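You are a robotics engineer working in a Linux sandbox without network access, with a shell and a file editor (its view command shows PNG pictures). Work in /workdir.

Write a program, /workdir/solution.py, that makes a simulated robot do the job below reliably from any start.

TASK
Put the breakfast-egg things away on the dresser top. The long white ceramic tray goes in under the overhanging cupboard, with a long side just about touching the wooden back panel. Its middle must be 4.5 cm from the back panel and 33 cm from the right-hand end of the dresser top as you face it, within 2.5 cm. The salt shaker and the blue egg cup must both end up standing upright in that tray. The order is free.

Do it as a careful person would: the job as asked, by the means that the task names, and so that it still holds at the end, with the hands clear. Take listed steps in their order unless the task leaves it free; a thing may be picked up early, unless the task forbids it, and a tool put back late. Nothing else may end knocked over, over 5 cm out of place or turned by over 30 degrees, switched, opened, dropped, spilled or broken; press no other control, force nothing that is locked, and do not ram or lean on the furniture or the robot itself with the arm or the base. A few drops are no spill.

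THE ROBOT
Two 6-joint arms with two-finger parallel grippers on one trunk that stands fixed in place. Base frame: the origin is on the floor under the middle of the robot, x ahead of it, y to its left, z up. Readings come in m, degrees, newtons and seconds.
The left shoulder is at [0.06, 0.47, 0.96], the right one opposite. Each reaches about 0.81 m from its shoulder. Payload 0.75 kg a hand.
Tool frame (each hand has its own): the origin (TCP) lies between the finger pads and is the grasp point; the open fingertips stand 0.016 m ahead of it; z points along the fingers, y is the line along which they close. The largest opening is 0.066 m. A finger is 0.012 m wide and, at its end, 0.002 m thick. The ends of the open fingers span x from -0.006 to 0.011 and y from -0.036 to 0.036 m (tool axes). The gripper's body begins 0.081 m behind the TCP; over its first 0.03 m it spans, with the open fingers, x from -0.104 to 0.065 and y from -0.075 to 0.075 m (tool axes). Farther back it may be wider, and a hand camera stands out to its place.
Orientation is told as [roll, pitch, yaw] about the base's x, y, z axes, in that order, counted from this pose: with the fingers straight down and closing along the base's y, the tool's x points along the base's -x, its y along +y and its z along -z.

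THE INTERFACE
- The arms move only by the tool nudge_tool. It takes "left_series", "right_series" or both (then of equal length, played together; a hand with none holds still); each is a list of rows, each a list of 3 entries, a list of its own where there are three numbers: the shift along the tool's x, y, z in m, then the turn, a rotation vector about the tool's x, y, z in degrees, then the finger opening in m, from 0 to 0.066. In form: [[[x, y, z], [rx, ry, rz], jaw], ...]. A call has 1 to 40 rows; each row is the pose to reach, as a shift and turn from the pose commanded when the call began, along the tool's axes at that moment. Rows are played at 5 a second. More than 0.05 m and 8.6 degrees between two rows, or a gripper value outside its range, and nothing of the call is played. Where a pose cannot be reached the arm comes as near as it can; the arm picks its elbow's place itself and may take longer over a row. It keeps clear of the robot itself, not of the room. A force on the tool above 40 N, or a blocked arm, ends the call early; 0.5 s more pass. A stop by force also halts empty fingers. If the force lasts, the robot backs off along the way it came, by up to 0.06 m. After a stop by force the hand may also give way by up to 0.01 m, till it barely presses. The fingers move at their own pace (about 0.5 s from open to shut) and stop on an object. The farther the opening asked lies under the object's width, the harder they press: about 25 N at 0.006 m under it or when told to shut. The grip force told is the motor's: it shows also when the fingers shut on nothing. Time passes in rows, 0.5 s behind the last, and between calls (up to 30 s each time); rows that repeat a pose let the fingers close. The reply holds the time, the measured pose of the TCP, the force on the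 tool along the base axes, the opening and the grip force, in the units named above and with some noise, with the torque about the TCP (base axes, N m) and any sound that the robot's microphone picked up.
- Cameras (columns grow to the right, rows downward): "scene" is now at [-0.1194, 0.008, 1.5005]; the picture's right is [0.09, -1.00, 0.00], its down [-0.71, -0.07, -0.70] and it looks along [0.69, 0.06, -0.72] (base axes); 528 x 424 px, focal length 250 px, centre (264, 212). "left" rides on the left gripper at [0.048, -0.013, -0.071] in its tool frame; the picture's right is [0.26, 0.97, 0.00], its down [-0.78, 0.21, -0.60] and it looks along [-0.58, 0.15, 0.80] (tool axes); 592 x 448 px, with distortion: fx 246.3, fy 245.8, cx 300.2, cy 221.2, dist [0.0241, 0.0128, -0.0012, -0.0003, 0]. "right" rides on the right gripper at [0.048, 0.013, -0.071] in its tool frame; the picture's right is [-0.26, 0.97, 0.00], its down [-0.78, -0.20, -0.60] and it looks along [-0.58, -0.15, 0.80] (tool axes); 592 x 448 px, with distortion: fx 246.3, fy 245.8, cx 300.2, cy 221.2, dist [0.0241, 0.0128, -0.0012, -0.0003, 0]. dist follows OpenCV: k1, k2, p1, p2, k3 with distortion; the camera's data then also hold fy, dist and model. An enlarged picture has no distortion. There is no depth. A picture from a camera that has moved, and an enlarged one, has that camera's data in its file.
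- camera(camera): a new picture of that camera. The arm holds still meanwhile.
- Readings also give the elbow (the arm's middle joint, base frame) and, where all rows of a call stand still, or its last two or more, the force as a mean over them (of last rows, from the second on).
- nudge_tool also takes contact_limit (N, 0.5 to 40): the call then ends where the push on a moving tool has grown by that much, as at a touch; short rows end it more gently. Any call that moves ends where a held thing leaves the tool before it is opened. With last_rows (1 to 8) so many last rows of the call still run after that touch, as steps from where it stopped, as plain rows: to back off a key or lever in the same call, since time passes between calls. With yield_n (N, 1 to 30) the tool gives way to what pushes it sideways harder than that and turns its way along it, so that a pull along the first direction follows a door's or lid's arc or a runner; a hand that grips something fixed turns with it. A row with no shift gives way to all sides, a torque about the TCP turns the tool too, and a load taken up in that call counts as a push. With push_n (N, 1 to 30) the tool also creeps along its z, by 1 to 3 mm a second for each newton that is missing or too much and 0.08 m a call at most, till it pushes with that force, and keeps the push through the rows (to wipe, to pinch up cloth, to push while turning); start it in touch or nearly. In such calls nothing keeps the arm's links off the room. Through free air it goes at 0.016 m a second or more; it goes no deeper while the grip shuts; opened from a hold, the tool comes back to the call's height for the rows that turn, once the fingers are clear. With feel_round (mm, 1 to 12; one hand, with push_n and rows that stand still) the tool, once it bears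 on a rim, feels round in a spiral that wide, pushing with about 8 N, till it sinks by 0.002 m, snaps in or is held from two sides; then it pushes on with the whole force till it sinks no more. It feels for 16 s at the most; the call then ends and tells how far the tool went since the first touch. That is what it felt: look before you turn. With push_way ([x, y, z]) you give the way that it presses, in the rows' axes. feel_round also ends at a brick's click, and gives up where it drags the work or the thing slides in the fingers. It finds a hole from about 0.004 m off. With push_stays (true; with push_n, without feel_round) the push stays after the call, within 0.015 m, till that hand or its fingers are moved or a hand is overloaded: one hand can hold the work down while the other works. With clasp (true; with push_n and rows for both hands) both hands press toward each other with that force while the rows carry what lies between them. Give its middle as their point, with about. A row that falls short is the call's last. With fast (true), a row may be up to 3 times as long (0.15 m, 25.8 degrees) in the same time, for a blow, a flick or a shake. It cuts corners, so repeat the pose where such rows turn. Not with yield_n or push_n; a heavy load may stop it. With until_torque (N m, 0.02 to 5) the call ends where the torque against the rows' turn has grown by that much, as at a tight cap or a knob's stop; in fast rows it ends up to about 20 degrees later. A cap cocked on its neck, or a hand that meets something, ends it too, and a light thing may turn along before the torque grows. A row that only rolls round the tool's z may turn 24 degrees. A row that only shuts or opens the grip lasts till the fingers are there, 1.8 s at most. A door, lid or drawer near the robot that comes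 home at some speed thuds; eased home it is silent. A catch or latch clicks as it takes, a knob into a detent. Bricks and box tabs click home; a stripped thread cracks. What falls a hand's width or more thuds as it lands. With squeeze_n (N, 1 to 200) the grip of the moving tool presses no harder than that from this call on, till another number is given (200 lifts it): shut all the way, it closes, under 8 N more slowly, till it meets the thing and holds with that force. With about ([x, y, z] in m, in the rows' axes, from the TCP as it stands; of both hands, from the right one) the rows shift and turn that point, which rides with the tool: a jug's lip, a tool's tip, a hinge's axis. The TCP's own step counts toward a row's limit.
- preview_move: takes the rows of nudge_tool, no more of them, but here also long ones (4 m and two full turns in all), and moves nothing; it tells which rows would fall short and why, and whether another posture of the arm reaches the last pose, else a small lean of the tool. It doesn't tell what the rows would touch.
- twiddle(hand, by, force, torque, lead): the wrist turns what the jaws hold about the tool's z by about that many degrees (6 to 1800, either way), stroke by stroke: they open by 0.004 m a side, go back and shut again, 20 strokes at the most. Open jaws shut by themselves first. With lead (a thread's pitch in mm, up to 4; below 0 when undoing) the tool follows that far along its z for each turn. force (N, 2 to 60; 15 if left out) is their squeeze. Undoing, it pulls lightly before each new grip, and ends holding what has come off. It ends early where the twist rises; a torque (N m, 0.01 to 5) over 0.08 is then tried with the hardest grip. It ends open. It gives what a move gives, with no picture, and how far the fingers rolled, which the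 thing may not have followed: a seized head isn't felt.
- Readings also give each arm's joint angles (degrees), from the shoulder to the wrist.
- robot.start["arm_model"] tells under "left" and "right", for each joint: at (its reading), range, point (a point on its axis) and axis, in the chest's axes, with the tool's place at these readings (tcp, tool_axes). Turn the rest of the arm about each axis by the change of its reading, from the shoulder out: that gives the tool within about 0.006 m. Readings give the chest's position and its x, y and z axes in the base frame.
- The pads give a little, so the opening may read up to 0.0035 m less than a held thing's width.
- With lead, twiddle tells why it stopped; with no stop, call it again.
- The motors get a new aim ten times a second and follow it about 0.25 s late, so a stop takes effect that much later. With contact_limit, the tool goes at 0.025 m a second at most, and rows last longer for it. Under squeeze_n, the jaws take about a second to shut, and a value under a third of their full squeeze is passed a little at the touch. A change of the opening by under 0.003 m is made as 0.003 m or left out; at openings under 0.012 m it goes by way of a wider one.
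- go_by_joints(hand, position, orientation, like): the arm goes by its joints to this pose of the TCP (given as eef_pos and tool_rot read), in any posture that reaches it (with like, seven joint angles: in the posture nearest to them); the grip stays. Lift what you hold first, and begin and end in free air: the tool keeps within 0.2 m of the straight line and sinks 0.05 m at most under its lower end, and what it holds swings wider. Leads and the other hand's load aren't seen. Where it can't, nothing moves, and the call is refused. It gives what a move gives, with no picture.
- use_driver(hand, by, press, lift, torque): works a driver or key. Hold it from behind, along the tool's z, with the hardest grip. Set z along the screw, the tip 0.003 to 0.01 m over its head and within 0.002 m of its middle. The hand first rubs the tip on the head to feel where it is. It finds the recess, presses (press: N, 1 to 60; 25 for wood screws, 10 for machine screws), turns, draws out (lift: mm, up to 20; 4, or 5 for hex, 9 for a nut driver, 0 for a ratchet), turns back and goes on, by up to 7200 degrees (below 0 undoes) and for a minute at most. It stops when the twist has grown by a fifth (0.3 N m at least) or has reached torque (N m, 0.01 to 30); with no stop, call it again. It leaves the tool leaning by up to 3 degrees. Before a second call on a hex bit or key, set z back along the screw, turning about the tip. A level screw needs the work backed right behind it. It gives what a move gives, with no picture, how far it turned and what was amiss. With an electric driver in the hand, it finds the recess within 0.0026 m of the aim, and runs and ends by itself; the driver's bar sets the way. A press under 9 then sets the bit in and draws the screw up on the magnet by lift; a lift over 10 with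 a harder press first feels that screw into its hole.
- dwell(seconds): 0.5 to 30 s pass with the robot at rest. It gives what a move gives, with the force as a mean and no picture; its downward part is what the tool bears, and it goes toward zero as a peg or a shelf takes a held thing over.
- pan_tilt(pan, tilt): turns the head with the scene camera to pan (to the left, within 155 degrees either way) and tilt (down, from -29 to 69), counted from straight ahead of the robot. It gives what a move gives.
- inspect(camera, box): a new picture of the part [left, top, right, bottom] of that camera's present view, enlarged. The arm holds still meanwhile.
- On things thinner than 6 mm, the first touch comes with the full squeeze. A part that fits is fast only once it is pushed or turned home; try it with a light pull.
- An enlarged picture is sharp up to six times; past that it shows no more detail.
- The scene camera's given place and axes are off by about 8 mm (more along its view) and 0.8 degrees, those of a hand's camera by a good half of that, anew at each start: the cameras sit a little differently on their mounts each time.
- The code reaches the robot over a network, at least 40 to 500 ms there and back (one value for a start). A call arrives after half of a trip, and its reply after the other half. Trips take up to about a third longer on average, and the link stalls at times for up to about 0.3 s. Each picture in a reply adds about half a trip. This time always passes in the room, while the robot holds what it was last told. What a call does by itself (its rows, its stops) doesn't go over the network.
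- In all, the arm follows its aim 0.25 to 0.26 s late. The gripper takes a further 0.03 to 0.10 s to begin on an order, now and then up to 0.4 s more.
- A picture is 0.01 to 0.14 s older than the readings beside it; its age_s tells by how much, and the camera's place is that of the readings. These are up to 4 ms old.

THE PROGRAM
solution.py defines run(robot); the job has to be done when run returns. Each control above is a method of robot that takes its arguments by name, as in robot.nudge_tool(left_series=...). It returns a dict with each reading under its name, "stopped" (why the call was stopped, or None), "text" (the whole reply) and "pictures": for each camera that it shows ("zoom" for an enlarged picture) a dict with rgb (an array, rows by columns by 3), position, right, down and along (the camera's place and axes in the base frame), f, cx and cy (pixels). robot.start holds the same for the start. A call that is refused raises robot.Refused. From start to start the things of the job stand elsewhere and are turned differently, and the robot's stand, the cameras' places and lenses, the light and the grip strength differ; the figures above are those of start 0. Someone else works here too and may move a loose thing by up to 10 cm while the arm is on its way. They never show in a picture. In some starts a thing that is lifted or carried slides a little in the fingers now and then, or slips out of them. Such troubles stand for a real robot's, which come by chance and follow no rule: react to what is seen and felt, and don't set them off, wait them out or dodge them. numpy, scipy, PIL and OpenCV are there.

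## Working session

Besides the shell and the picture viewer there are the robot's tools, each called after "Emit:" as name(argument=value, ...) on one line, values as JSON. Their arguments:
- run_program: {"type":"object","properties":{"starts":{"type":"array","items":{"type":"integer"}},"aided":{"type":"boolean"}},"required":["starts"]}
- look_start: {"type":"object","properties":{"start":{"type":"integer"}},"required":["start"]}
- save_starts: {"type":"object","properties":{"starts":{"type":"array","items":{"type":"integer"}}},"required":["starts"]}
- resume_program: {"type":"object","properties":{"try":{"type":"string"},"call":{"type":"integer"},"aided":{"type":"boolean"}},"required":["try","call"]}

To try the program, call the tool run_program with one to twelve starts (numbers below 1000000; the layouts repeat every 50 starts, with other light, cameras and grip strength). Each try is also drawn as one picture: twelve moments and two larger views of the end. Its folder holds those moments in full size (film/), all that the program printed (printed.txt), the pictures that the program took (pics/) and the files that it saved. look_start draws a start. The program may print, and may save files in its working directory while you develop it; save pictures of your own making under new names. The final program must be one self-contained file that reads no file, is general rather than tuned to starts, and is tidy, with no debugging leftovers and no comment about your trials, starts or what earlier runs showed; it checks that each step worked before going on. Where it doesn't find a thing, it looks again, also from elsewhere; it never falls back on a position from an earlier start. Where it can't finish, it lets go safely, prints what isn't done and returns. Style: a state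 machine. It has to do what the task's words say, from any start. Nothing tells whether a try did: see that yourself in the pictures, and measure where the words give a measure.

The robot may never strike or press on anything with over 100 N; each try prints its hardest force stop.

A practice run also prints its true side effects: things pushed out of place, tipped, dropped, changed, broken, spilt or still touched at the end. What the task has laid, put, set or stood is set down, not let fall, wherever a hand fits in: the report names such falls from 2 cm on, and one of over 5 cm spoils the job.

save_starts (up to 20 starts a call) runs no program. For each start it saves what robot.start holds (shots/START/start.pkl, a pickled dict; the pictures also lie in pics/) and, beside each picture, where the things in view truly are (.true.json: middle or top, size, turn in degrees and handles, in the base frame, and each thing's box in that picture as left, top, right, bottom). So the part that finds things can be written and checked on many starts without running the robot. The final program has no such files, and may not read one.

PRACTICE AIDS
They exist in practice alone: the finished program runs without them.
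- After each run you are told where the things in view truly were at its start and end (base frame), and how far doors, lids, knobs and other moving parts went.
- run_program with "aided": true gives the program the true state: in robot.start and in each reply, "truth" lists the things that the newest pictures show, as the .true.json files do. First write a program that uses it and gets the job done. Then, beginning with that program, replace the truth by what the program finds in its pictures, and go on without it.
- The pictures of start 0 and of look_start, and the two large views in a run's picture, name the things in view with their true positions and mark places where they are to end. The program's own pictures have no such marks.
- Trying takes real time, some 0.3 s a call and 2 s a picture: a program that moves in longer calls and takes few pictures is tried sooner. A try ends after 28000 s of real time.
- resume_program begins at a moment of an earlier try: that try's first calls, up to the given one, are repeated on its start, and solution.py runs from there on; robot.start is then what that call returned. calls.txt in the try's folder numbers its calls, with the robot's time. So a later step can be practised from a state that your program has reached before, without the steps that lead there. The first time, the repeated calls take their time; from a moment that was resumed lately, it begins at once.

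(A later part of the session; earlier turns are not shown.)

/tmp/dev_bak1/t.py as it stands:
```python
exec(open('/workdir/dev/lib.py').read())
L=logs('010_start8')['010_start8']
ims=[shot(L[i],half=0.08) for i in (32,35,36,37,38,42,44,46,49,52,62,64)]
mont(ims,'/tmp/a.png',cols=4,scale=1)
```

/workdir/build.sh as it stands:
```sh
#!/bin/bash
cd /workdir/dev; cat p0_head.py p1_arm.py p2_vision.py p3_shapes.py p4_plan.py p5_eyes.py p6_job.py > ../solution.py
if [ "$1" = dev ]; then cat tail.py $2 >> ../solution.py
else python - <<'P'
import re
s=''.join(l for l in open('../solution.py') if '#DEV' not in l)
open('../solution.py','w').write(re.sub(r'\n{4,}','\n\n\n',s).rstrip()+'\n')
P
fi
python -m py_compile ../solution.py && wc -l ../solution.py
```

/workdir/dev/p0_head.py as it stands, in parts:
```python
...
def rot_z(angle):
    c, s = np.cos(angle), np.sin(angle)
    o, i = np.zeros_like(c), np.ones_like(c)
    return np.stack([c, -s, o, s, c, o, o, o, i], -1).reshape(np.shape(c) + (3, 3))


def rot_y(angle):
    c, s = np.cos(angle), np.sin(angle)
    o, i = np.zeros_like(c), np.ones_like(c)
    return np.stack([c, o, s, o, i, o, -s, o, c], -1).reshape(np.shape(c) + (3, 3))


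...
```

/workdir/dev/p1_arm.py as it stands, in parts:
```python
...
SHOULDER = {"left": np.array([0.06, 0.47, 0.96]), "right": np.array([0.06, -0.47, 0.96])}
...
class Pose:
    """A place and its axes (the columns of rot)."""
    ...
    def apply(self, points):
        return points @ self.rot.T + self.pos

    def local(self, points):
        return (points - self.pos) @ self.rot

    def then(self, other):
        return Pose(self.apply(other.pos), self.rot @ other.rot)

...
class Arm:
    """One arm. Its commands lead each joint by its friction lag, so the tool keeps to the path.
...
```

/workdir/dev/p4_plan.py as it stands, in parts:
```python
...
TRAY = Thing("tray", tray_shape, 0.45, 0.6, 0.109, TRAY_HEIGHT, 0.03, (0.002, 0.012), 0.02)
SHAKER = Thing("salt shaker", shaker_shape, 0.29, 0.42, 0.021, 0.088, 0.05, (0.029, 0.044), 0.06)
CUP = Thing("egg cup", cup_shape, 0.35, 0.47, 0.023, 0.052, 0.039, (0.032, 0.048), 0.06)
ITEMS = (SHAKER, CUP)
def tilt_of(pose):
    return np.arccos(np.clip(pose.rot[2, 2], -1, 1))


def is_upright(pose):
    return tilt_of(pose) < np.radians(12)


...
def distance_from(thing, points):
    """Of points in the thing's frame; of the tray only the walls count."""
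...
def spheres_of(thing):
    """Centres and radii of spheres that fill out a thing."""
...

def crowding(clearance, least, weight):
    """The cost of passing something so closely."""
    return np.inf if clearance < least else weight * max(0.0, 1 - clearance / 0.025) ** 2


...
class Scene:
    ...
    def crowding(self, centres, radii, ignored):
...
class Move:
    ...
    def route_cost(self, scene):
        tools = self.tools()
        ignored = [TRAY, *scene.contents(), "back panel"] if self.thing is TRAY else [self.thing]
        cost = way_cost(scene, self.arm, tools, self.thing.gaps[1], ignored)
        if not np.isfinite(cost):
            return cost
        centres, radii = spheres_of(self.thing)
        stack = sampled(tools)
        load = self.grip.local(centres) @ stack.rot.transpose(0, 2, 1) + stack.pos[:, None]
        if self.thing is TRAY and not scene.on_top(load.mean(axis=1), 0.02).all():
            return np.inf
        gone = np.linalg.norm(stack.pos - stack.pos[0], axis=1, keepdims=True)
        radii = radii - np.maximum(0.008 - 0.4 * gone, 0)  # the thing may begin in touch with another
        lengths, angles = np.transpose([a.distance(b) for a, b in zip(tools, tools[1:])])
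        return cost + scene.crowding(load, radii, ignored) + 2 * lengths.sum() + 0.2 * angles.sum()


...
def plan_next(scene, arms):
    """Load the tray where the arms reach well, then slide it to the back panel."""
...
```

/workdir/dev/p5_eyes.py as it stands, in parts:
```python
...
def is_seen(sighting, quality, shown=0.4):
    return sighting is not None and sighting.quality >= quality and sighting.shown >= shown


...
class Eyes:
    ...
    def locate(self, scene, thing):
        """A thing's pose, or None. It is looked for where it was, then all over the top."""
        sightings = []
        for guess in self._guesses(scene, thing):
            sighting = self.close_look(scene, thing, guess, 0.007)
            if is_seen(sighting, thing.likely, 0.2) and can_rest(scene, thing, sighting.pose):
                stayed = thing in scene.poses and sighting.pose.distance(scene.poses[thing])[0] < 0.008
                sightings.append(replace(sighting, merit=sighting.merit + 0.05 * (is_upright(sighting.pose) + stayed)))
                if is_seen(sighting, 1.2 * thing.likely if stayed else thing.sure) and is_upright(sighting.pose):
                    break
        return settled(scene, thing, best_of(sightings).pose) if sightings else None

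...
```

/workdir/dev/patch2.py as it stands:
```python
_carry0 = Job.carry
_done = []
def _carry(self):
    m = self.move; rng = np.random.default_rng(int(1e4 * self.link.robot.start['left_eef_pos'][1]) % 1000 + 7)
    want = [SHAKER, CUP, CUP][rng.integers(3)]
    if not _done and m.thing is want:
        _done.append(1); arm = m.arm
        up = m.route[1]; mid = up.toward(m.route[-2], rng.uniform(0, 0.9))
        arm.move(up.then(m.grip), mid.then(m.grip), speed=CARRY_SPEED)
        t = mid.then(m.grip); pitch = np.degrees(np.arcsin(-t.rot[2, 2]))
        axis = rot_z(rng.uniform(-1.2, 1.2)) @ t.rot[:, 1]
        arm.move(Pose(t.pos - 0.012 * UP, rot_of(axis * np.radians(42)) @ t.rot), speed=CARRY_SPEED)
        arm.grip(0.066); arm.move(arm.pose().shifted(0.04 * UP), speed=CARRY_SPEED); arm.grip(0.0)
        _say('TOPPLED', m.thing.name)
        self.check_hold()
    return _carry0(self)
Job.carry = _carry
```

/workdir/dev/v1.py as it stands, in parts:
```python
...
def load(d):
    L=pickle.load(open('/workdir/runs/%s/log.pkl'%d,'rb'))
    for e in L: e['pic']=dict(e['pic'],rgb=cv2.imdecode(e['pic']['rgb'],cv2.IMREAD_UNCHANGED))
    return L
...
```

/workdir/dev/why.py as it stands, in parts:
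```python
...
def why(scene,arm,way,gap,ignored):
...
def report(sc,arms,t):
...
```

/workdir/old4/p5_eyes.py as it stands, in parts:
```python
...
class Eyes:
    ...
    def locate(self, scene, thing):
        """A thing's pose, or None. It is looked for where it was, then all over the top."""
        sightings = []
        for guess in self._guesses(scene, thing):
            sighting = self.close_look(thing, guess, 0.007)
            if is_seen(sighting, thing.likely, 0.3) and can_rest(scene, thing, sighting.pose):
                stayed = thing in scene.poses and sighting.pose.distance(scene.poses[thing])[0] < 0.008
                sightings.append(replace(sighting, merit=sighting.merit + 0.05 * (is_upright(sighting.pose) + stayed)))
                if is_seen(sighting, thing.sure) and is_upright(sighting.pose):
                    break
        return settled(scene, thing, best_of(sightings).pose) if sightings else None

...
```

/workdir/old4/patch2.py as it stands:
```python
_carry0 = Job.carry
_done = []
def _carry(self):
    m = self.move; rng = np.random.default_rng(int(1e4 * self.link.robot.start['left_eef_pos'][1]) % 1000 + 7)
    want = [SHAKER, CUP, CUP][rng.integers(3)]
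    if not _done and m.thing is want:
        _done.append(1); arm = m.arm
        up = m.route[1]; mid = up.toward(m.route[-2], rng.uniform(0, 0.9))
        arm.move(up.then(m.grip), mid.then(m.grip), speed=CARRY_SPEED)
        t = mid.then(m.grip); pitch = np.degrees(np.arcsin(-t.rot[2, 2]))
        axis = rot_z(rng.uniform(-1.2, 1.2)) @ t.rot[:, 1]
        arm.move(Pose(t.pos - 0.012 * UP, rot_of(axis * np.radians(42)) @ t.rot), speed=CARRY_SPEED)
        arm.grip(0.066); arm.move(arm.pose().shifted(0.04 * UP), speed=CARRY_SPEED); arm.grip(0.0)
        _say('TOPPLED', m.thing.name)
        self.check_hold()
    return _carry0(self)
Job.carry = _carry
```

```bash
cd /workdir; cat dev/p1_arm.py dev/p2_vision.py
```

```text
# ---------------------------------------------------------------------------------------------
# Arms
# ---------------------------------------------------------------------------------------------

SHOULDER = {"left": np.array([0.06, 0.47, 0.96]), "right": np.array([0.06, -0.47, 0.96])}
UPPER_ARM, FOREARM, HAND_LENGTH = 0.3059, 0.3, 0.1997
FINGERS_DOWN = np.diag([-1.0, 1.0, -1.0])
OPEN = 0.066
ROW_TIME = 0.2
# How far off the six joints' zeros, the shoulder's place and the fingers' place in the hand may be
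ARM_ERRORS = np.r_[np.radians([1.7, 0.5, 0.5, 3.0, 2.0, 2.5]), 0.01, 0.01, 0.003, 0.003, 0.003, 0.003]


@dataclass
class Pose:
    """A place and its axes (the columns of rot)."""

    pos: np.ndarray
    rot: np.ndarray

    def apply(self, points):
        return points @ self.rot.T + self.pos

    def local(self, points):
        return (points - self.pos) @ self.rot

    def then(self, other):
        return Pose(self.apply(other.pos), self.rot @ other.rot)

    def inverse(self):
        return Pose(-self.rot.T @ self.pos, self.rot.T)

    def shifted(self, shift):
        return Pose(self.pos + shift, self.rot)

    def toward(self, other, share):
        """The pose that share of the way to another; for several shares, a stack of poses."""
        shift, turn = other.pos - self.pos, vector_of(self.rot.T @ other.rot)
        return Pose(self.pos + np.multiply.outer(share, shift), self.rot @ rot_of(np.multiply.outer(share, turn)))

    def step_to(self, other):
        """The shift and the rotation vector that lead to another pose, as six numbers."""
        return np.concatenate([other.pos - self.pos, vector_of(other.rot @ self.rot.T)])

    def distance(self, other):
        """The length and the angle of the way to another pose."""
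        return np.linalg.norm(self.step_to(other).reshape(2, 3), axis=1)


ORIGIN = Pose(np.zeros(3), np.eye(3))


def tool_axes(azimuth, pitch):
    """Fingers pointing along azimuth, pitch below the level, closing along a level line."""
    return rot_z(azimuth) @ rot_y(pitch + np.pi / 2)


def joints_of(side, pose):
    """Waist, upper arm's lean, elbow's bend, forearm roll, wrist pitch and wrist roll.

    The pose may hold a stack of places and axes.
    """
    x, y, z = (pose.pos - HAND_LENGTH * pose.rot[..., 2] - SHOULDER[side]).T
    cosine = (x**2 + y**2 + z**2 - UPPER_ARM**2 - FOREARM**2) / (2 * UPPER_ARM * FOREARM)
    waist, bend = np.arctan2(y, x), np.arccos(np.clip(cosine, -1, 1))
    lean = np.arctan2(np.hypot(x, y), z) - np.arctan2(FOREARM * np.sin(bend), UPPER_ARM + FOREARM * np.cos(bend))
    rest = (rot_y(-lean - bend) @ rot_z(-waist) @ pose.rot).T
    return np.array([waist, lean, bend, np.arctan2(rest[2, 1], rest[2, 0]),
                     np.arccos(np.clip(rest[2, 2], -1, 1)), np.arctan2(rest[1, 2], -rest[0, 2])])


def tool_of(side, joints):
    waist, lean, bend, roll, pitch, twist = joints
    upper, fore = rot_z(waist) @ rot_y(lean), rot_z(waist) @ rot_y(lean + bend)
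    rot = fore @ rot_z(roll) @ rot_y(pitch) @ rot_z(twist)
    return Pose(SHOULDER[side] + UPPER_ARM * upper[:, 2] + FOREARM * fore[:, 2] + HAND_LENGTH * rot[:, 2], rot)


def friction_lag(joints):
    """Reading less command of each joint while it rises (first row) and falls (second row)."""
    shoulder = 1.7 + 1.6 * np.sin(joints[1])
    return np.radians([[-0.2, 0.05, -0.12, -0.28, -0.37, -0.28], [0.2, shoulder, 1.2, 0.28, 0.45, 0.28]])


class Link:
    """Calls the robot and keeps its newest readings."""

    def __init__(self, robot):
        self.robot = robot
        self.readings = dict(robot.start)

    def call(self, control, **arguments):
        try:
            reply = getattr(self.robot, control)(**arguments)
        except self.robot.Refused as refusal:
            raise Setback(f"{control} was refused: {refusal}") from refusal
        self.readings.update(reply)
        return reply


class Arm:
    """One arm. Its commands lead each joint by its friction lag, so the tool keeps to the path.

    Poses are given as the head camera sees the scene. The arm's own readings differ from that by
    its errors (see ARM_ERRORS), which a Kalman filter learns from what the hand's camera sees.
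    """

    def __init__(self, link, side):
        self.link, self.side = link, side
        self.rest = Pose(np.array([0.26, SHOULDER[side][1] + 0.05, 1.08]), tool_axes(0.0, np.radians(80)))
        self.jaw = OPEN
        self.aim = None
        self.errors, self.doubt = np.zeros(12), np.diag(ARM_ERRORS**2)
        self.lag_bias = np.zeros((2, 6))
        self.failed_poses = []  # where taking a thing did not work

    def reading(self, name):
        return self.link.readings[f"{self.side}_{name}"]

    def gap(self):
        return self.reading("finger_gap")

    def pose(self):
        return self._tool_at(self._joints(), self.errors)

    def joints_for(self, tool):
        """What the joints read with the tool at a pose, or at each of a stack."""
        bare = tool.shifted(-self.errors[6:9] - tool.rot @ self.errors[9:])
        return (joints_of(self.side, bare).T - self.errors[:6]).T

    def forget_errors(self, share=1.0):
        """Forget all or some of what was learnt: the errors change with the posture."""
        self.errors = self.errors * np.sqrt(1 - share)
        self.doubt = (1 - share) * self.doubt + share * np.diag(ARM_ERRORS**2)

    def doubt_at(self, tool):
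        """The covariance of the step from a pose of the tool to where it would truly be."""
        effects = self._effects(tool)
        return effects @ self.doubt @ effects.T

    def learn(self, step, information):
        """Take in that the tool seems to be this step away from where it was thought to be."""
        effects = self._effects(self.pose())
        self.doubt = np.linalg.inv(np.linalg.inv(self.doubt) + effects.T @ information @ effects)
        self.errors = self.errors + self.doubt @ effects.T @ information @ step
        self.doubt[6:9, 6:9] += 0.001**2 * np.eye(3)  # the head places each thing a little differently

    def take_over(self):
        """Command the present pose, so that the commanded pose is known from here on."""
        self.aim = tool_of(self.side, self._joints())
        self.link.call("go_by_joints", hand=self.side, position=list(self.reading("eef_pos")),
                       orientation=list(self.reading("tool_rot")), like=list(self.reading("joint angles")))

    def grip(self, jaw):
        self.jaw = jaw
        self._play([self.aim] * 3)

    def move(self, *waypoints, speed, within=None, touching=False):
        """Go through the poses in straight lines and, if asked, trim the last one to a distance."""
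        self._follow(waypoints, speed, touching)
        for _ in range(2 if within else 0):
            if self.pose().distance(waypoints[-1])[0] > within:
                self._follow(waypoints[-1:], 0.03, touching)

    def _joints(self):
        turn = Rotation.from_euler("xyz", self.reading("tool_rot"), degrees=True).as_matrix()
        return joints_of(self.side, Pose(np.array(self.reading("eef_pos"), float), turn @ FINGERS_DOWN))

    def _tool_at(self, joints, errors):
        tool = tool_of(self.side, joints + errors[:6])
        return tool.shifted(errors[6:9] + tool.rot @ errors[9:])

    def _effects(self, tool):
        """The tool's step for a unit of each error."""
        joints, small = self.joints_for(tool), 1e-5
        tools = [self._tool_at(joints, self.errors + change) for change in small * np.eye(13, 12, -1)]
        return np.transpose([tools[0].step_to(changed) for changed in tools[1:]]) / small

    def _follow(self, waypoints, speed, touching):
        path = [self.pose()]
        for goal in waypoints:
            begin = path[-1]
            length, angle = begin.distance(goal)
            seconds = 1.4 * max(length / speed, angle / (4.0 * speed))
            count = int(np.ceil(seconds / ROW_TIME)) + 1
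            shares = (1 - np.cos(np.pi * np.arange(1, count + 1) / count)) / 2
            path += [begin.toward(goal, share) for share in shares]
        wanted = np.unwrap([self.joints_for(pose) for pose in path], axis=0)
        reached, command = wanted[0].copy(), joints_of(self.side, self.aim)
        way, run, aims = np.zeros(6, int), np.zeros(6), []
        for joints in wanted[1:]:
            step = joints - reached
            moves = np.abs(step) > np.radians(0.04)
            new_way = np.where(moves, step < 0, way).astype(int)
            run = np.where(new_way == way, run, 0) + np.abs(step) * moves
            way = new_way
            lag = (friction_lag(joints) + self.lag_bias)[way, np.arange(6)]
            command = np.where(moves, joints - lag, command)
            reached = np.where(moves, joints, reached)
            aims.append(tool_of(self.side, command))
        self._play(aims + aims[-1:])
        miss = (self._joints() - wanted[-1] + np.pi) % (2 * np.pi) - np.pi
        if not touching and np.abs(miss).max() < np.radians(1.5):
            learnt = self.lag_bias[way, np.arange(6)] + 0.6 * miss * (run > 0)
            self.lag_bias[way, np.arange(6)] = np.clip(learnt, -np.radians(0.7), np.radians(0.7))

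    def _play(self, aims):
        steps, last = [], self.aim
        for aim in aims:
            length, angle = last.distance(aim)
            parts = int(max(length / 0.045, angle / np.radians(8))) + 1
            steps += [last.toward(aim, (k + 1) / parts) for k in range(parts)]
            last = aim
        for first in range(0, len(steps), 40):
            batch = steps[first:first + 40]
            rows = [[self.aim.local(aim.pos).tolist(),
                     np.degrees(vector_of(self.aim.rot.T @ aim.rot)).tolist(), self.jaw] for aim in batch]
            reply = self.link.call("nudge_tool", **{f"{self.side}_series": rows})
            if reply["stopped"]:
                self.take_over()
                raise Setback(f"the {self.side} arm was {reply['stopped']}")
            self.aim = batch[-1]




# ---------------------------------------------------------------------------------------------
# Pictures: a thing is found by laying the edges of its shape over the edges in a picture
# ---------------------------------------------------------------------------------------------

@dataclass
class Edge:
    """A line on a thing. Seen along it, the layer is higher on the left.

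    An edge of the layer "lines" only has to run along a line in the picture, however faint.
    """

    line: np.ndarray
    layer: str = "pale"
    weight: float = 1.0

    def length(self):
        return np.linalg.norm(np.diff(self.line, axis=0), axis=1).sum()


def resampled(line, step):
    """Evenly spaced points of a line, and its direction at each."""
    run = np.r_[0, np.cumsum(np.linalg.norm(np.diff(line, axis=0), axis=1))]
    marks = np.linspace(0, run[-1], max(2, int(run[-1] / step) + 1))
    points = np.column_stack([np.interp(marks, run, values) for values in line.T])
    return (points[1:] + points[:-1]) / 2, np.diff(points, axis=0)


def line_field(grey):
    """On each crest of the gradient, its direction as a doubled angle, so that its sign drops out."""
    smooth = cv2.GaussianBlur(grey, (0, 0), 0.8)
    dx, dy = cv2.Sobel(smooth, -1, 1, 0), cv2.Sobel(smooth, -1, 0, 1)
    crests = cv2.Canny((8 * dx).astype(np.int16), (8 * dy).astype(np.int16), 40, 40, L2gradient=True) > 0
    return np.dstack([dx**2 - dy**2, 2 * dx * dy]) * (crests / (dx**2 + dy**2 + 600))[..., None]


class View:
    """A picture with its camera. Hidden pixels count neither for nor against a thing."""

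    def __init__(self, picture):
        self.pose = Pose(np.array(picture["position"], float),
                         np.column_stack([picture[axis] for axis in ("right", "down", "along")]))
        self.focal = np.array([picture["f"], picture.get("fy", picture["f"])])
        self.centre = np.array([picture["cx"], picture["cy"]]) - 0.5
        rgb = picture["rgb"].astype(np.float32)
        self.hidden = np.zeros(rgb.shape[:2], np.uint8)
        if picture.get("dist") is not None:
            matrix = np.vstack([np.column_stack([np.diag(self.focal), self.centre]), UP])
            maps = cv2.initUndistortRectifyMap(matrix, np.array(picture["dist"], float), None, matrix,
                                               rgb.shape[1::-1], cv2.CV_32FC1)
            rgb = cv2.remap(rgb, *maps, cv2.INTER_CUBIC, borderMode=cv2.BORDER_REPLICATE).clip(0, 255)
            self.hidden = cv2.remap(self.hidden, *maps, cv2.INTER_NEAREST, borderValue=1)
        red, green, blue = rgb.transpose(2, 0, 1)
        self.layers = {"pale": np.log(green + 15), "dark": -np.log(red + 15), "red": np.log((red + 15) / (green + 15)),
                       "blue": (blue - red) / np.minimum(0.6 * (blue + red) + 8, 60), "lines": line_field(blue)}
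        self.blurred = {}

    def pixels(self, points):
        return self._through_lens(self.pose.local(points))

    def _through_lens(self, points):
        return points[..., :2] / np.maximum(points[..., 2:], 1e-3) * self.focal + self.centre

    def hide(self, points, margin=0):
        """Hide the convex body with these corners, and a margin of pixels round it."""
        hull = cv2.convexHull(np.clip(self.pixels(points), -2e4, 2e4).astype(np.int32))
        cv2.fillConvexPoly(self.hidden, hull, 1)
        cv2.polylines(self.hidden, [hull], True, 1, 2 * margin + 1)
        self.blurred.clear()

    def hide_spheres(self, centres, radii):
        for centre, radius in zip(centres, radii):
            if self.pose.local(centre)[2] > radius:
                cv2.circle(self.hidden, self.pixels(centre).astype(int).tolist(),
                           int(radius / self.pose.local(centre)[2] * self.focal[0]), 1, -1)
        self.blurred.clear()

    def values(self, layer, blur, pixels):
        if (layer, blur) not in self.blurred:
            shown = 1 - self.hidden.astype(np.float32)
            total = cv2.GaussianBlur((self.layers[layer].T * shown.T).T, (0, 0), blur)
            weight = np.where(self.hidden, np.nan, cv2.GaussianBlur(shown, (0, 0), blur))
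            self.blurred[layer, blur] = np.ascontiguousarray((total.T / weight.T).T)
        return cv2.remap(self.blurred[layer, blur], pixels.astype(np.float32), None, cv2.INTER_LINEAR,
                         borderValue=(np.nan, np.nan))

    def match(self, layer, reach, left, right):
        """How well, from -1 to 1, the picture shows an edge between these pixels."""
        if layer == "lines":
            along, across = np.moveaxis(self.values(layer, 0.6 * reach, (left + right) / 2), -1, 0)
            x, y = np.moveaxis(unit(left - right), -1, 0)
            return np.tanh(1.5 * reach * (along * (x**2 - y**2) + across * 2 * x * y))
        contrast = self.values(layer, 0.5 * reach, left) - self.values(layer, 0.5 * reach, right)
        return contrast / (np.abs(contrast) + 0.3)

    def scorer(self, shape, pose, reach, count=120):
        """A function that tells, for a stack of poses near this one, how well each bit of edge shows.

        The picture is compared reach pixels to either side of the edge.
        """
        eye = pose.local(self.pose.pos)
        edges = shape(eye)
        step = sum(edge.weight * edge.length() for edge in edges) / count
        sides = {}
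        for edge in edges:
            points, along = resampled(edge.line, step / edge.weight)
            rays = points - eye
            left = unit(np.cross(along, rays)) * np.linalg.norm(rays, axis=1)[:, None] * reach / self.focal[0]
            sides.setdefault(edge.layer, []).append([points + left, points - left])
        sides = {layer: np.vstack(np.hstack(pairs)) for layer, pairs in sides.items()}

        def score(poses):
            turns = (self.pose.rot.T @ poses.rot).transpose(0, 2, 1)
            matches = []
            for layer, points in sides.items():
                pixels = self._through_lens(points @ turns + self.pose.local(poses.pos)[:, None])
                matches.append(self.match(layer, reach, *np.split(pixels, 2, axis=1)))
            return np.hstack(matches)

        return score

    def pixel_size(self, place):
        return np.linalg.norm(place - self.pose.pos) / self.focal[0]


@dataclass
class Sighting:
    pose: Pose
    quality: float  # how well the visible edges match, up to 1
    shown: float  # the share of the edges that is in view
    merit: float  # both in one figure, to rank sightings by


def mean_score(scores):
    return np.where(np.isnan(scores), 0.15, scores).mean(axis=1)


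def spread_of(shift, turn, axes=np.eye(3)):
    """Six steps that tell how far a thing may shift along the axes and turn (degrees) about them."""
    return block_diag(axes * shift, axes * np.radians(turn))


def fit(view, shape, guess, spread, pivot=np.zeros(3)):
    """The best pose near a guess, given how far it may shift and turn about a point of its frame.

    A cloud of trial poses is drawn together round its best members, on ever sharper pictures.
    """
    random = np.random.default_rng(0)

    def poses_of(trials):
        steps = trials @ spread.T
        rots = rot_of(steps[..., 3:]) @ guess.rot
        return Pose(guess.apply(pivot) + steps[..., :3] - rots @ pivot, rots)

    play = np.linalg.norm(poses_of(np.eye(6)).pos - guess.pos, 2)
    first_reach = np.clip(0.4 * play / view.pixel_size(guess.pos), 2, 8)
    mean, covariance, count = np.zeros(6), np.eye(6), 1500
    for reach in np.geomspace(first_reach, 1.5, 4).round(1):
        score = view.scorer(shape, poses_of(mean), reach)
        for _ in range(4):
            trials = mean + random.standard_normal((count, 6)) @ np.linalg.cholesky(covariance).T
            merit = mean_score(score(poses_of(trials))) - 0.004 * (trials**2).sum(axis=1)
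            elite = trials[np.argsort(-merit)[:25]]
            mean, count = elite.mean(axis=0), 250
            covariance = 1.2 * np.cov(elite.T) + 0.1 * covariance + 1e-6 * np.eye(6)
    return judge(view, shape, poses_of(mean))


def judge(view, shape, pose):
    scores = view.scorer(shape, pose, 2.0)(Pose(pose.pos[None], pose.rot[None]))
    seen = scores[~np.isnan(scores)]
    return Sighting(pose, seen.mean() if len(seen) else 0.0, len(seen) / scores.size, mean_score(scores)[0])


def information(view, shape, pose, pivot):
    """How firmly the edges in view fix a thing's shift and its turn about a place (an inverse covariance)."""
    lines = [resampled(pose.apply(edge.line), 0.003) for edge in shape(pose.local(view.pose.pos))]
    points, along = np.hstack(lines)
    across = unit(np.cross(along, points - view.pose.pos))
    shown = ~np.isnan(view.values("pale", 1.0, view.pixels(points)[None])[0])
    rows = np.hstack([across, np.cross(points - pivot, across)])[shown]
    return rows.T @ rows / 0.004**2


def scan(view, shape, places, rots, step):
    """The best few of these places and turns for a shape, well apart from each other."""
    tiles = np.unique(np.floor((places - places.min(axis=0)) / (25 * step)), axis=0, return_inverse=True)[1].ravel()
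    merits = np.empty((len(places), len(rots)))
    for tile, (index, rot) in itertools.product(range(tiles.max() + 1), enumerate(rots)):
        here = places[tiles == tile]
        reach = max(2, round(0.6 * step / view.pixel_size(here.mean(axis=0))))
        score = view.scorer(shape, Pose(here.mean(axis=0), rot), reach, 60)
        merits[tiles == tile, index] = mean_score(score(Pose(here, rot[None])))
    merit, poses = merits.max(axis=1), []
    while len(poses) < 3 and merit.max() > 0:
        best = merit.argmax()
        poses.append(Pose(places[best], rots[merits[best].argmax()]))
        merit[np.linalg.norm(places - places[best], axis=1) < 0.025] = 0
    return poses
```

```bash
cd /workdir; cat dev/t.py dev/occ.py dev/why.py res.py
```

```text
exec(open('/workdir/dev/why.py').read())
from v1 import load
L=load('028_start73'); D=Pose(np.array([.7563,-.2155,.89]),rot_z(0.005))
for n,w in ((49,48),(65,64)):
    v=view_of(L[n]); W=View(L[w]['pic']); W.pose=v.pose
    sc=Scene(D,np.array([-.23,.615]),{TRAY:Pose(np.array([.5249,.1039,.89]),np.eye(3))})
    for tilt in (0,90,65):
        for s in sorted(scan_top(W,sc,CUP,tilt),key=lambda s:-s.merit):
            c=resting_fit(v,CUP,s.pose,0.007); print(n,tilt,'wide %.2f close %.2f'%(s.quality,c.quality),(1000*c.pose.apply(CUP.height/2*UP)).round(),'tilt %.0f az %.0f'%(np.degrees(tilt_of(c.pose)),np.degrees(np.arctan2(c.pose.rot[1,2],c.pose.rot[0,2]))))
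D=Pose(np.array([.765,-.1725,.89]),np.eye(3)); rot=rot_z(np.radians(-157))@rot_y(np.radians(95))
sc=Scene(D,np.array([-.12,.61]),{TRAY:D.then(Pose(np.array([-.304,.335,0]),np.eye(3))),SHAKER:D.then(Pose(np.array([-.2687,.1503,.021])-rot[:,2]*0.044,rot)),CUP:D.then(Pose(np.array([-.21,.136,0]),np.eye(3)))})
arms=[Arm(None,s) for s in SHOULDER]; report(sc,arms,SHAKER); report(sc,arms,CUP)
from v1 import *
import lib
LAY=pickle.load(open('layouts.pkl','rb'))
for d in ('023_start54','023_start58','023_start61','023_start63','023_start66'):
    L=load(d); T=open('/workdir/runs/%s/dev.txt'%d).read(); import re
    k=int(re.search(r'FORGET.*?#(\d+)',T,re.S).group(1))-1; S=[]
    while L[k]['tag']=='survey': S.append(L[k]); k+=1
    tr=S[0]['truth']; o=LAY[int(d[-2:])%50][0]
    w=[e for e in L if e['fits'] and e['fits'][0]['shape']=='dresser_shape'][0]; c0=[e for e in L if e['tag']=='survey' and e['box'][3]-e['box'][1]<120][0]
    ey=Eyes(None,[])
    def hv(self,place,half):
        es=[e for e in cur if (e['box'][3]-e['box'][1]>150)==(half==WIDE)]; vs=[View(e['pic']) for e in es]
        for v in vs: v.pose=v.pose.then(self.head_fix)
        return min(vs,key=lambda v:np.linalg.norm(v.pixels(place)-[264,212]))
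    Eyes.head_view=hv; cur=[w,c0]; sc=ey.find_dresser(); cur=S
    cl=Eyes.__dict__.get('_cl') or Eyes.close_look; Eyes._cl=cl; qs=[]
    def c2(self,*a): s=cl(self,*a); qs.append('%.2f/%.2f'%(s.quality,s.shown)); return s
    Eyes.close_look=c2; out=[]
    for t in (TRAY,SHAKER,CUP,SHAKER,TRAY):
        qs.clear(); p=ey.locate(sc,t)
        if p: sc=sc.with_moved(t,p)
        e=1000*(sc.dresser.local(p.apply(t.height/2*UP))-(np.array(tr[{'tray':'boiled potato dish'}.get(t.name,t.name)]['centre'])-o)) if p else None
        out.append('%s %s %s'%(t.name[:3],None if e is None else e[:2].round(),' '.join(qs)))
    print(d[-2:],' | '.join(out),[t.name for t in ey.moved_things(sc,sc.poses)])
exec(open('/workdir/dev/stress.py').read().split("if __name__")[0])
def why(scene,arm,way,gap,ignored):
    tools=sampled(way); c,r,j=arm_spheres(arm,tools,gap); _,lean,bend,roll,pitch,twist=d=np.degrees(j); o=[]
    if bend.min()<24: return 'far'
    if bend.max()>150: o.append('near')
    if lean.max()>78: o.append('lean')
    if pitch.min()<=8: o.append('sing')
    if pitch.max()>=122: o.append('wp%.0f'%pitch.max())
    if np.abs(roll).max()>168: o.append('roll')
    if np.abs(twist).max()>168: o.append('twist')
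    if np.abs(np.diff(d)).max()>40: o.append('jump')
    h=(c[...,2]-r).min()-TOP
    if h<0.002: o.append('top%.0f'%(1000*h))
    local=scene.dresser.local(c)
    for n,(lo,hi) in {**FURNITURE,'caddies':([*scene.caddies,0],[0,FAR,0.16])}.items():
        x=(outside(np.maximum(lo-local,local-hi))-r).min()
        if x<0.003 and n not in ignored: o.append('%s%.0f'%(n[:4],1000*x))
    for t,p in scene.poses.items():
        x=(distance_from(t,p.local(c))-r).min()
        if t not in ignored and x<(0 if t is TRAY else 0.004): o.append('%s%.0f'%(t.name[:3],1000*x))
    return ','.join(o) or 'OK'
def report(sc,arms,t):
    print(where(sc),t.name)
    for arm in arms:
        o=[]
        for g,op,_ in grips_for(sc,t):
            for st,_ in stances(t,arm,sc.poses[t]):
                T=st.then(g); w=why(sc,arm,[arm.rest,*way_in(T)],op,[] if t is TRAY else [t]); z=T.rot[:,2]
                if w!='far' and w.count(',')<2: o.append('a%.0fp%.0f%s:%s'%(np.degrees(np.arctan2(z[1],z[0])),np.degrees(np.arcsin(-z[2])),'f' if T.rot[2,0]>0 else '',w))
        print('   ',arm.side,' '.join(o[:14]))
if __name__=="__main__" and len(sys.argv)>1 and ":" in sys.argv[1]:
    for a in sys.argv[1:]:
        mode,seed=a.split(':'); sc,arms,rng=make(int(seed),mode)
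        if mode=='moved':
            ok,out,t,sc=simulate(sc,arms,rng)
        for t in [i for i in sc.waiting() if mode=='moved' or not is_upright(sc.poses[i])] or [TRAY]: report(sc,arms,t)
import sys,glob,re
for d in sorted(glob.glob('/workdir/runs/%s*'%sys.argv[1]),key=lambda s:int(s.split('start')[-1])):
    try: T=open(d+'/dev.txt').read().split('\n')
    except FileNotFoundError: print(d,'no trace'); continue
    out=[]; X='\n'.join(T)
    for l in T:
        m=re.search(r'PLAN (\S+).*?/(\w) p(\d+)',l)
        if m: out.append('%s/%s%s'%(m.group(1)[:3],m.group(2),m.group(3)))
        for w in('CONFIRM','REROUTE','SEARCH','SETBACK','REJECTED'):
            if w in l: out.append(w)
    q=lambda pat:min([float(x) for x in re.findall(pat+r' q(\S+)',X)],default=0)
    F=max(sum(float(x)**2 for x in m.split(','))**.5 for m in re.findall(r'F \[(.*)\]',X))
    end=re.findall(r'= (\w+).*?\[(\S+) (\S+) \S+\] tilt(\d+) yaw(\S+)',X)[-3:]; tr=[e for e in end if e[0]=='tray']
    rel=' '.join('%s(%.0f,%.0f)'%(e[0][:3],float(e[1])-float(tr[0][1]),float(e[2])-float(tr[0][2])) for e in end if e[0]!='tray') if tr else ''
    print(d.split('/')[-1][4:],' '.join(out),'| q t%.2f s%.2f c%.2f h%.2f cal%.2f chi%.0f F%.0f'%(q('align tray'),q('align shaker'),q('align cup'),q('in_hand'),q('calibrate <l'),max(map(float,re.findall(r'chi(\S+)',X)),default=0),F),'|',tr and 'tray(%s,%s,%s)'%(tr[0][1],tr[0][2],tr[0][4]),rel,T[-2].split()[0])
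```

```bash
cd /workdir; mkdir -p old5; cp dev/p?_*.py old5/; python - <<'P'
import re
p='dev/p5_eyes.py'; s=open(p).read()
s=s.replace("if is_seen(sighting, 1.2 * thing.likely if stayed else thing.sure) and is_upright(sighting.pose):","if is_seen(sighting, thing.sure) and is_upright(sighting.pose):")
open(p,'w').write(s)
p='dev/p4_plan.py'; s=open(p).read()
s=s.replace('cup_shape, 0.35, 0.47,','cup_shape, 0.35, 0.58,')
open(p,'w').write(s)
P
./build.sh dev patch2.py; cd dev; cat lib.py | head -20; export OMP_NUM_THREADS=1; time python occ.py
```

```text
1714 ../solution.py
import os
for _f in ('p0_head','p1_arm','p2_vision','p3_shapes','p4_plan','p5_eyes','p6_job'):
    exec(compile(open('/workdir/dev/%s.py'%_f).read(),_f,'exec'))
import sys; sys.path[:0]=['/workdir/dev','/workdir']
from data import logs
from mont import mont
NAMES={'salt':'salt shaker','cup':'egg cup','tray':'boiled potato dish'}
def true_pose(e,n):
    t=e['truth'][NAMES[n]]; c=np.array(t['centre']); return Pose(c-UP*t['size'][2]/2, rot_z(np.radians(t['yaw'])) if n=='tray' else np.eye(3))
def tool_pose(e,side=None):
    side=side or e['cam']; r=e['r']
    return Pose(np.array(r[side+'_eef_pos'],float),Rotation.from_euler('xyz',r[side+'_tool_rot'],degrees=True).as_matrix()@FINGERS_DOWN)
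def undist(pic):
    rgb=np.ascontiguousarray(pic['rgb'])
    if pic.get('dist') is None: return rgb.copy()
    K=np.array([[pic['f'],0,pic['cx']-.5],[0,pic['fy'],pic['cy']-.5],[0,0,1]]); return cv2.undistort(rgb,K,np.array(pic['dist'],float))
def draw(im,view,shape,pose,col=(0,255,0),s=1):
    for ed in shape(pose.local(view.pose.pos)):
        p,_=resampled(ed.line,0.002); 
        for u,v in view.pixels(pose.apply(p)):
54 tra [-0.  1.] 0.85/1.00 | sal [-2.  1.] 0.51/1.00 | egg [-1.  1.] 0.73/0.39 0.18/0.89 0.24/0.29 0.71/0.34 0.35/0.93 0.23/1.00 | sal [-2.  1.] 0.53/0.76 | tra [-0.  1.] 0.85/1.00 []
58 tra [-2. -1.] 0.84/1.00 | sal [-1. -0.] 0.48/1.00 | egg [-0.  1.] 0.71/0.59 | sal [-1. -0.] 0.48/0.97 | tra [-2. -1.] 0.84/1.00 []
61 tra [-1. -0.] 0.85/1.00 | sal [-2.  0.] 0.49/1.00 | egg [ 0. -0.] 0.75/0.38 0.26/0.90 0.14/1.00 0.33/0.75 0.30/0.70 0.20/1.00 | sal [-2.  0.] 0.49/0.79 | tra [-1. -0.] 0.85/1.00 []
63 tra [-0. -0.] 0.85/1.00 | sal [-2.  0.] 0.52/1.00 | egg [ 0. -0.] 0.74/0.31 0.18/1.00 0.23/0.92 0.27/0.90 0.11/1.00 0.21/0.81 | sal [-2.  0.] 0.53/0.75 | tra [-0. -0.] 0.85/1.00 []
66 tra [-2. -0.] 0.85/1.00 | sal [-1. -0.] 0.36/1.00 0.27/1.00 0.25/1.00 0.30/1.00 0.21/1.00 0.12/1.00 | egg [-2. -0.] 0.68/0.89 | sal [-1. -0.] 0.39/0.91 0.39/0.91 0.20/1.00 0.41/0.20 0.24/0.90 0.12/1.00 0.20/1.00 0.39/0.91 0.29/0.71 0.39/0.91 0.30/1.00 0.24/0.90 0.20/1.00 | tra [-1. -0.] 0.85/1.00 []
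real	0m42.827s
user	0m42.553s
sys	0m1.118s
```

```bash
cd /workdir/dev; export OMP_NUM_THREADS=1; cat > t2.py <<'P'
exec(open('/workdir/dev/why.py').read())
D=Pose(np.array([.765,-.1725,.89]),np.eye(3)); rot=rot_z(np.radians(-157))@rot_y(np.radians(95))
sc=Scene(D,np.array([-.12,.61]),{TRAY:D.then(Pose(np.array([-.304,.335,0]),np.eye(3))),SHAKER:D.then(Pose(np.array([-.2687,.1503,.021])-rot[:,2]*0.044,rot)),CUP:D.then(Pose(np.array([-.21,.136,0]),np.eye(3)))})
arms=[Arm(None,s) for s in SHOULDER]; report(sc,arms,SHAKER); report(sc,arms,CUP)
for t,o in ((SHAKER,CUP),(CUP,SHAKER)):
    c,r=spheres_of(t); print(t.name,'clearance',(distance_from(o,sc.poses[o].local(sc.poses[t].apply(c)))-r).min())
import time; t=time.time(); m=plan_next(sc,arms); print(m and (m.thing.name,m.arm.side,m.cost),time.time()-t)
P
python t2.py; grep -n "TOPPLED" -A30 /workdir/runs/028_start74/dev.txt | grep -v "  #" | head -30
```

```text
tra(-304,335,y0) sal(-274,148,L-157) egg(-210,136) oy-0.17 salt shaker
    left 
    right a23p60f:twist,jump a48p57f:twist,jump a-2p57f:twist,jump a23p60:OK a48p57:top0 a-2p57:top0 a23p50f:twist,jump a41p48f:twist,jump a5p48f:twist,jump a23p50:OK a41p48:top1 a5p48:top1 a23p40:OK a36p38:top2
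tra(-304,335,y0) sal(-274,148,L-157) egg(-210,136) oy-0.17 egg cup
    left a-76p27:sal-13 a-61p27:tra-1,sal-11 a-31p27:sal-5 a-16p27:sal-19 a-76p34:sal-9 a-61p34:sal-7 a-46p34:sal-3 a-31p34:sal2 a-16p34:sal-10 a-61p42:sal-2 a-46p42:sal3 a-31p42:OK a-46p50:OK a-91p21:sal-11
    right a-4p27:sal-18 a11p27:sal-19 a26p27:sal-15 a56p27:sal-17 a71p27:side-14,sal-16 a86p27:side-23,sal-11 a101p27:side-23,sal-3 a-4p34:sal-12 a11p34:sal-12 a26p34:sal-12 a41p34:sing,sal-14 a56p34:sal-16 a71p34:side-15,sal-16 a86p34:side-20,sal-10
salt shaker clearance -0.002460111896367117
egg cup clearance -0.007206649188772021
None 57.50996661186218
39:  54.4 TOPPLED salt shaker
40-  54.4 RECOVER
41-  57.4   move l [433.8 101.8 1015.0] err [-0.9 -0.5 1.0] rot0.2 bend55 F [0.9, -1.3, -7.3]
42-  62.1   move l [260.0 520.0 1080.0] err [-1.2 1.1 0.7] rot0.5 bend107 F [9.7, 1.2, 5.3]
43-  62.1 SURVEY
59-  62.1   = tray [-304.2 334.9 12.5] tilt0 yaw-1.6 err [-1.2 0.4 0.5] trueyaw -2.0
60-  62.1   = salt shaker [-268.7 150.3 21.0] tilt95 yaw-157.0 err [-3.7 -0.2 2.0] trueyaw 108.0
61-  62.1   = egg cup [-210.2 136.1 26.0] tilt0 yaw-0.5 err [-1.2 -0.4 0.0] trueyaw -31.0
62-  62.1 CHOOSE
63-  62.1 SETBACK no safe move was found
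64-  62.1 RECOVER
65-  62.1 SURVEY
```

```bash
cd /workdir/dev; export OMP_NUM_THREADS=1; python - <<'P'
p='p4_plan.py'; s=open(p).read()
old="""        radii = radii - np.maximum(0.008 - 0.4 * gone, 0)  # the thing may begin in touch with another
"""
new="""        begins_in_touch = np.isinf(scene.crowding(load[0], radii, ignored))
        radii = radii - np.maximum((0.014 if begins_in_touch else 0.008) - 0.4 * gone, 0)
"""
assert old in s
open(p,'w').write(s.replace(old,new))
P
cat >> t2.py <<'P'
if m:
    for p in m.route: print((1000*D.local(p.pos)).round(), np.degrees(tilt_of(p)).round())
P
python t2.py | tail -8
```

```text
    right a-4p27:sal-18 a11p27:sal-19 a26p27:sal-15 a56p27:sal-17 a71p27:side-14,sal-16 a86p27:side-23,sal-11 a101p27:side-23,sal-3 a-4p34:sal-12 a11p34:sal-12 a26p34:sal-12 a41p34:sing,sal-14 a56p34:sal-16 a71p34:side-15,sal-16 a86p34:side-20,sal-10
salt shaker clearance -0.002460111896367117
egg cup clearance -0.007206649188772021
('salt shaker', 'right', np.float64(3.015890824770457)) 55.50832438468933
[-228.  167.   25.] 95.0
[-238.  167.   66.] 95.0
[-295.  167.   62.] 90.0
[-295.  167.   21.] 90.0
```

```bash
cd /workdir; ./build.sh dev patch2.py
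```

```text
1715 ../solution.py
```

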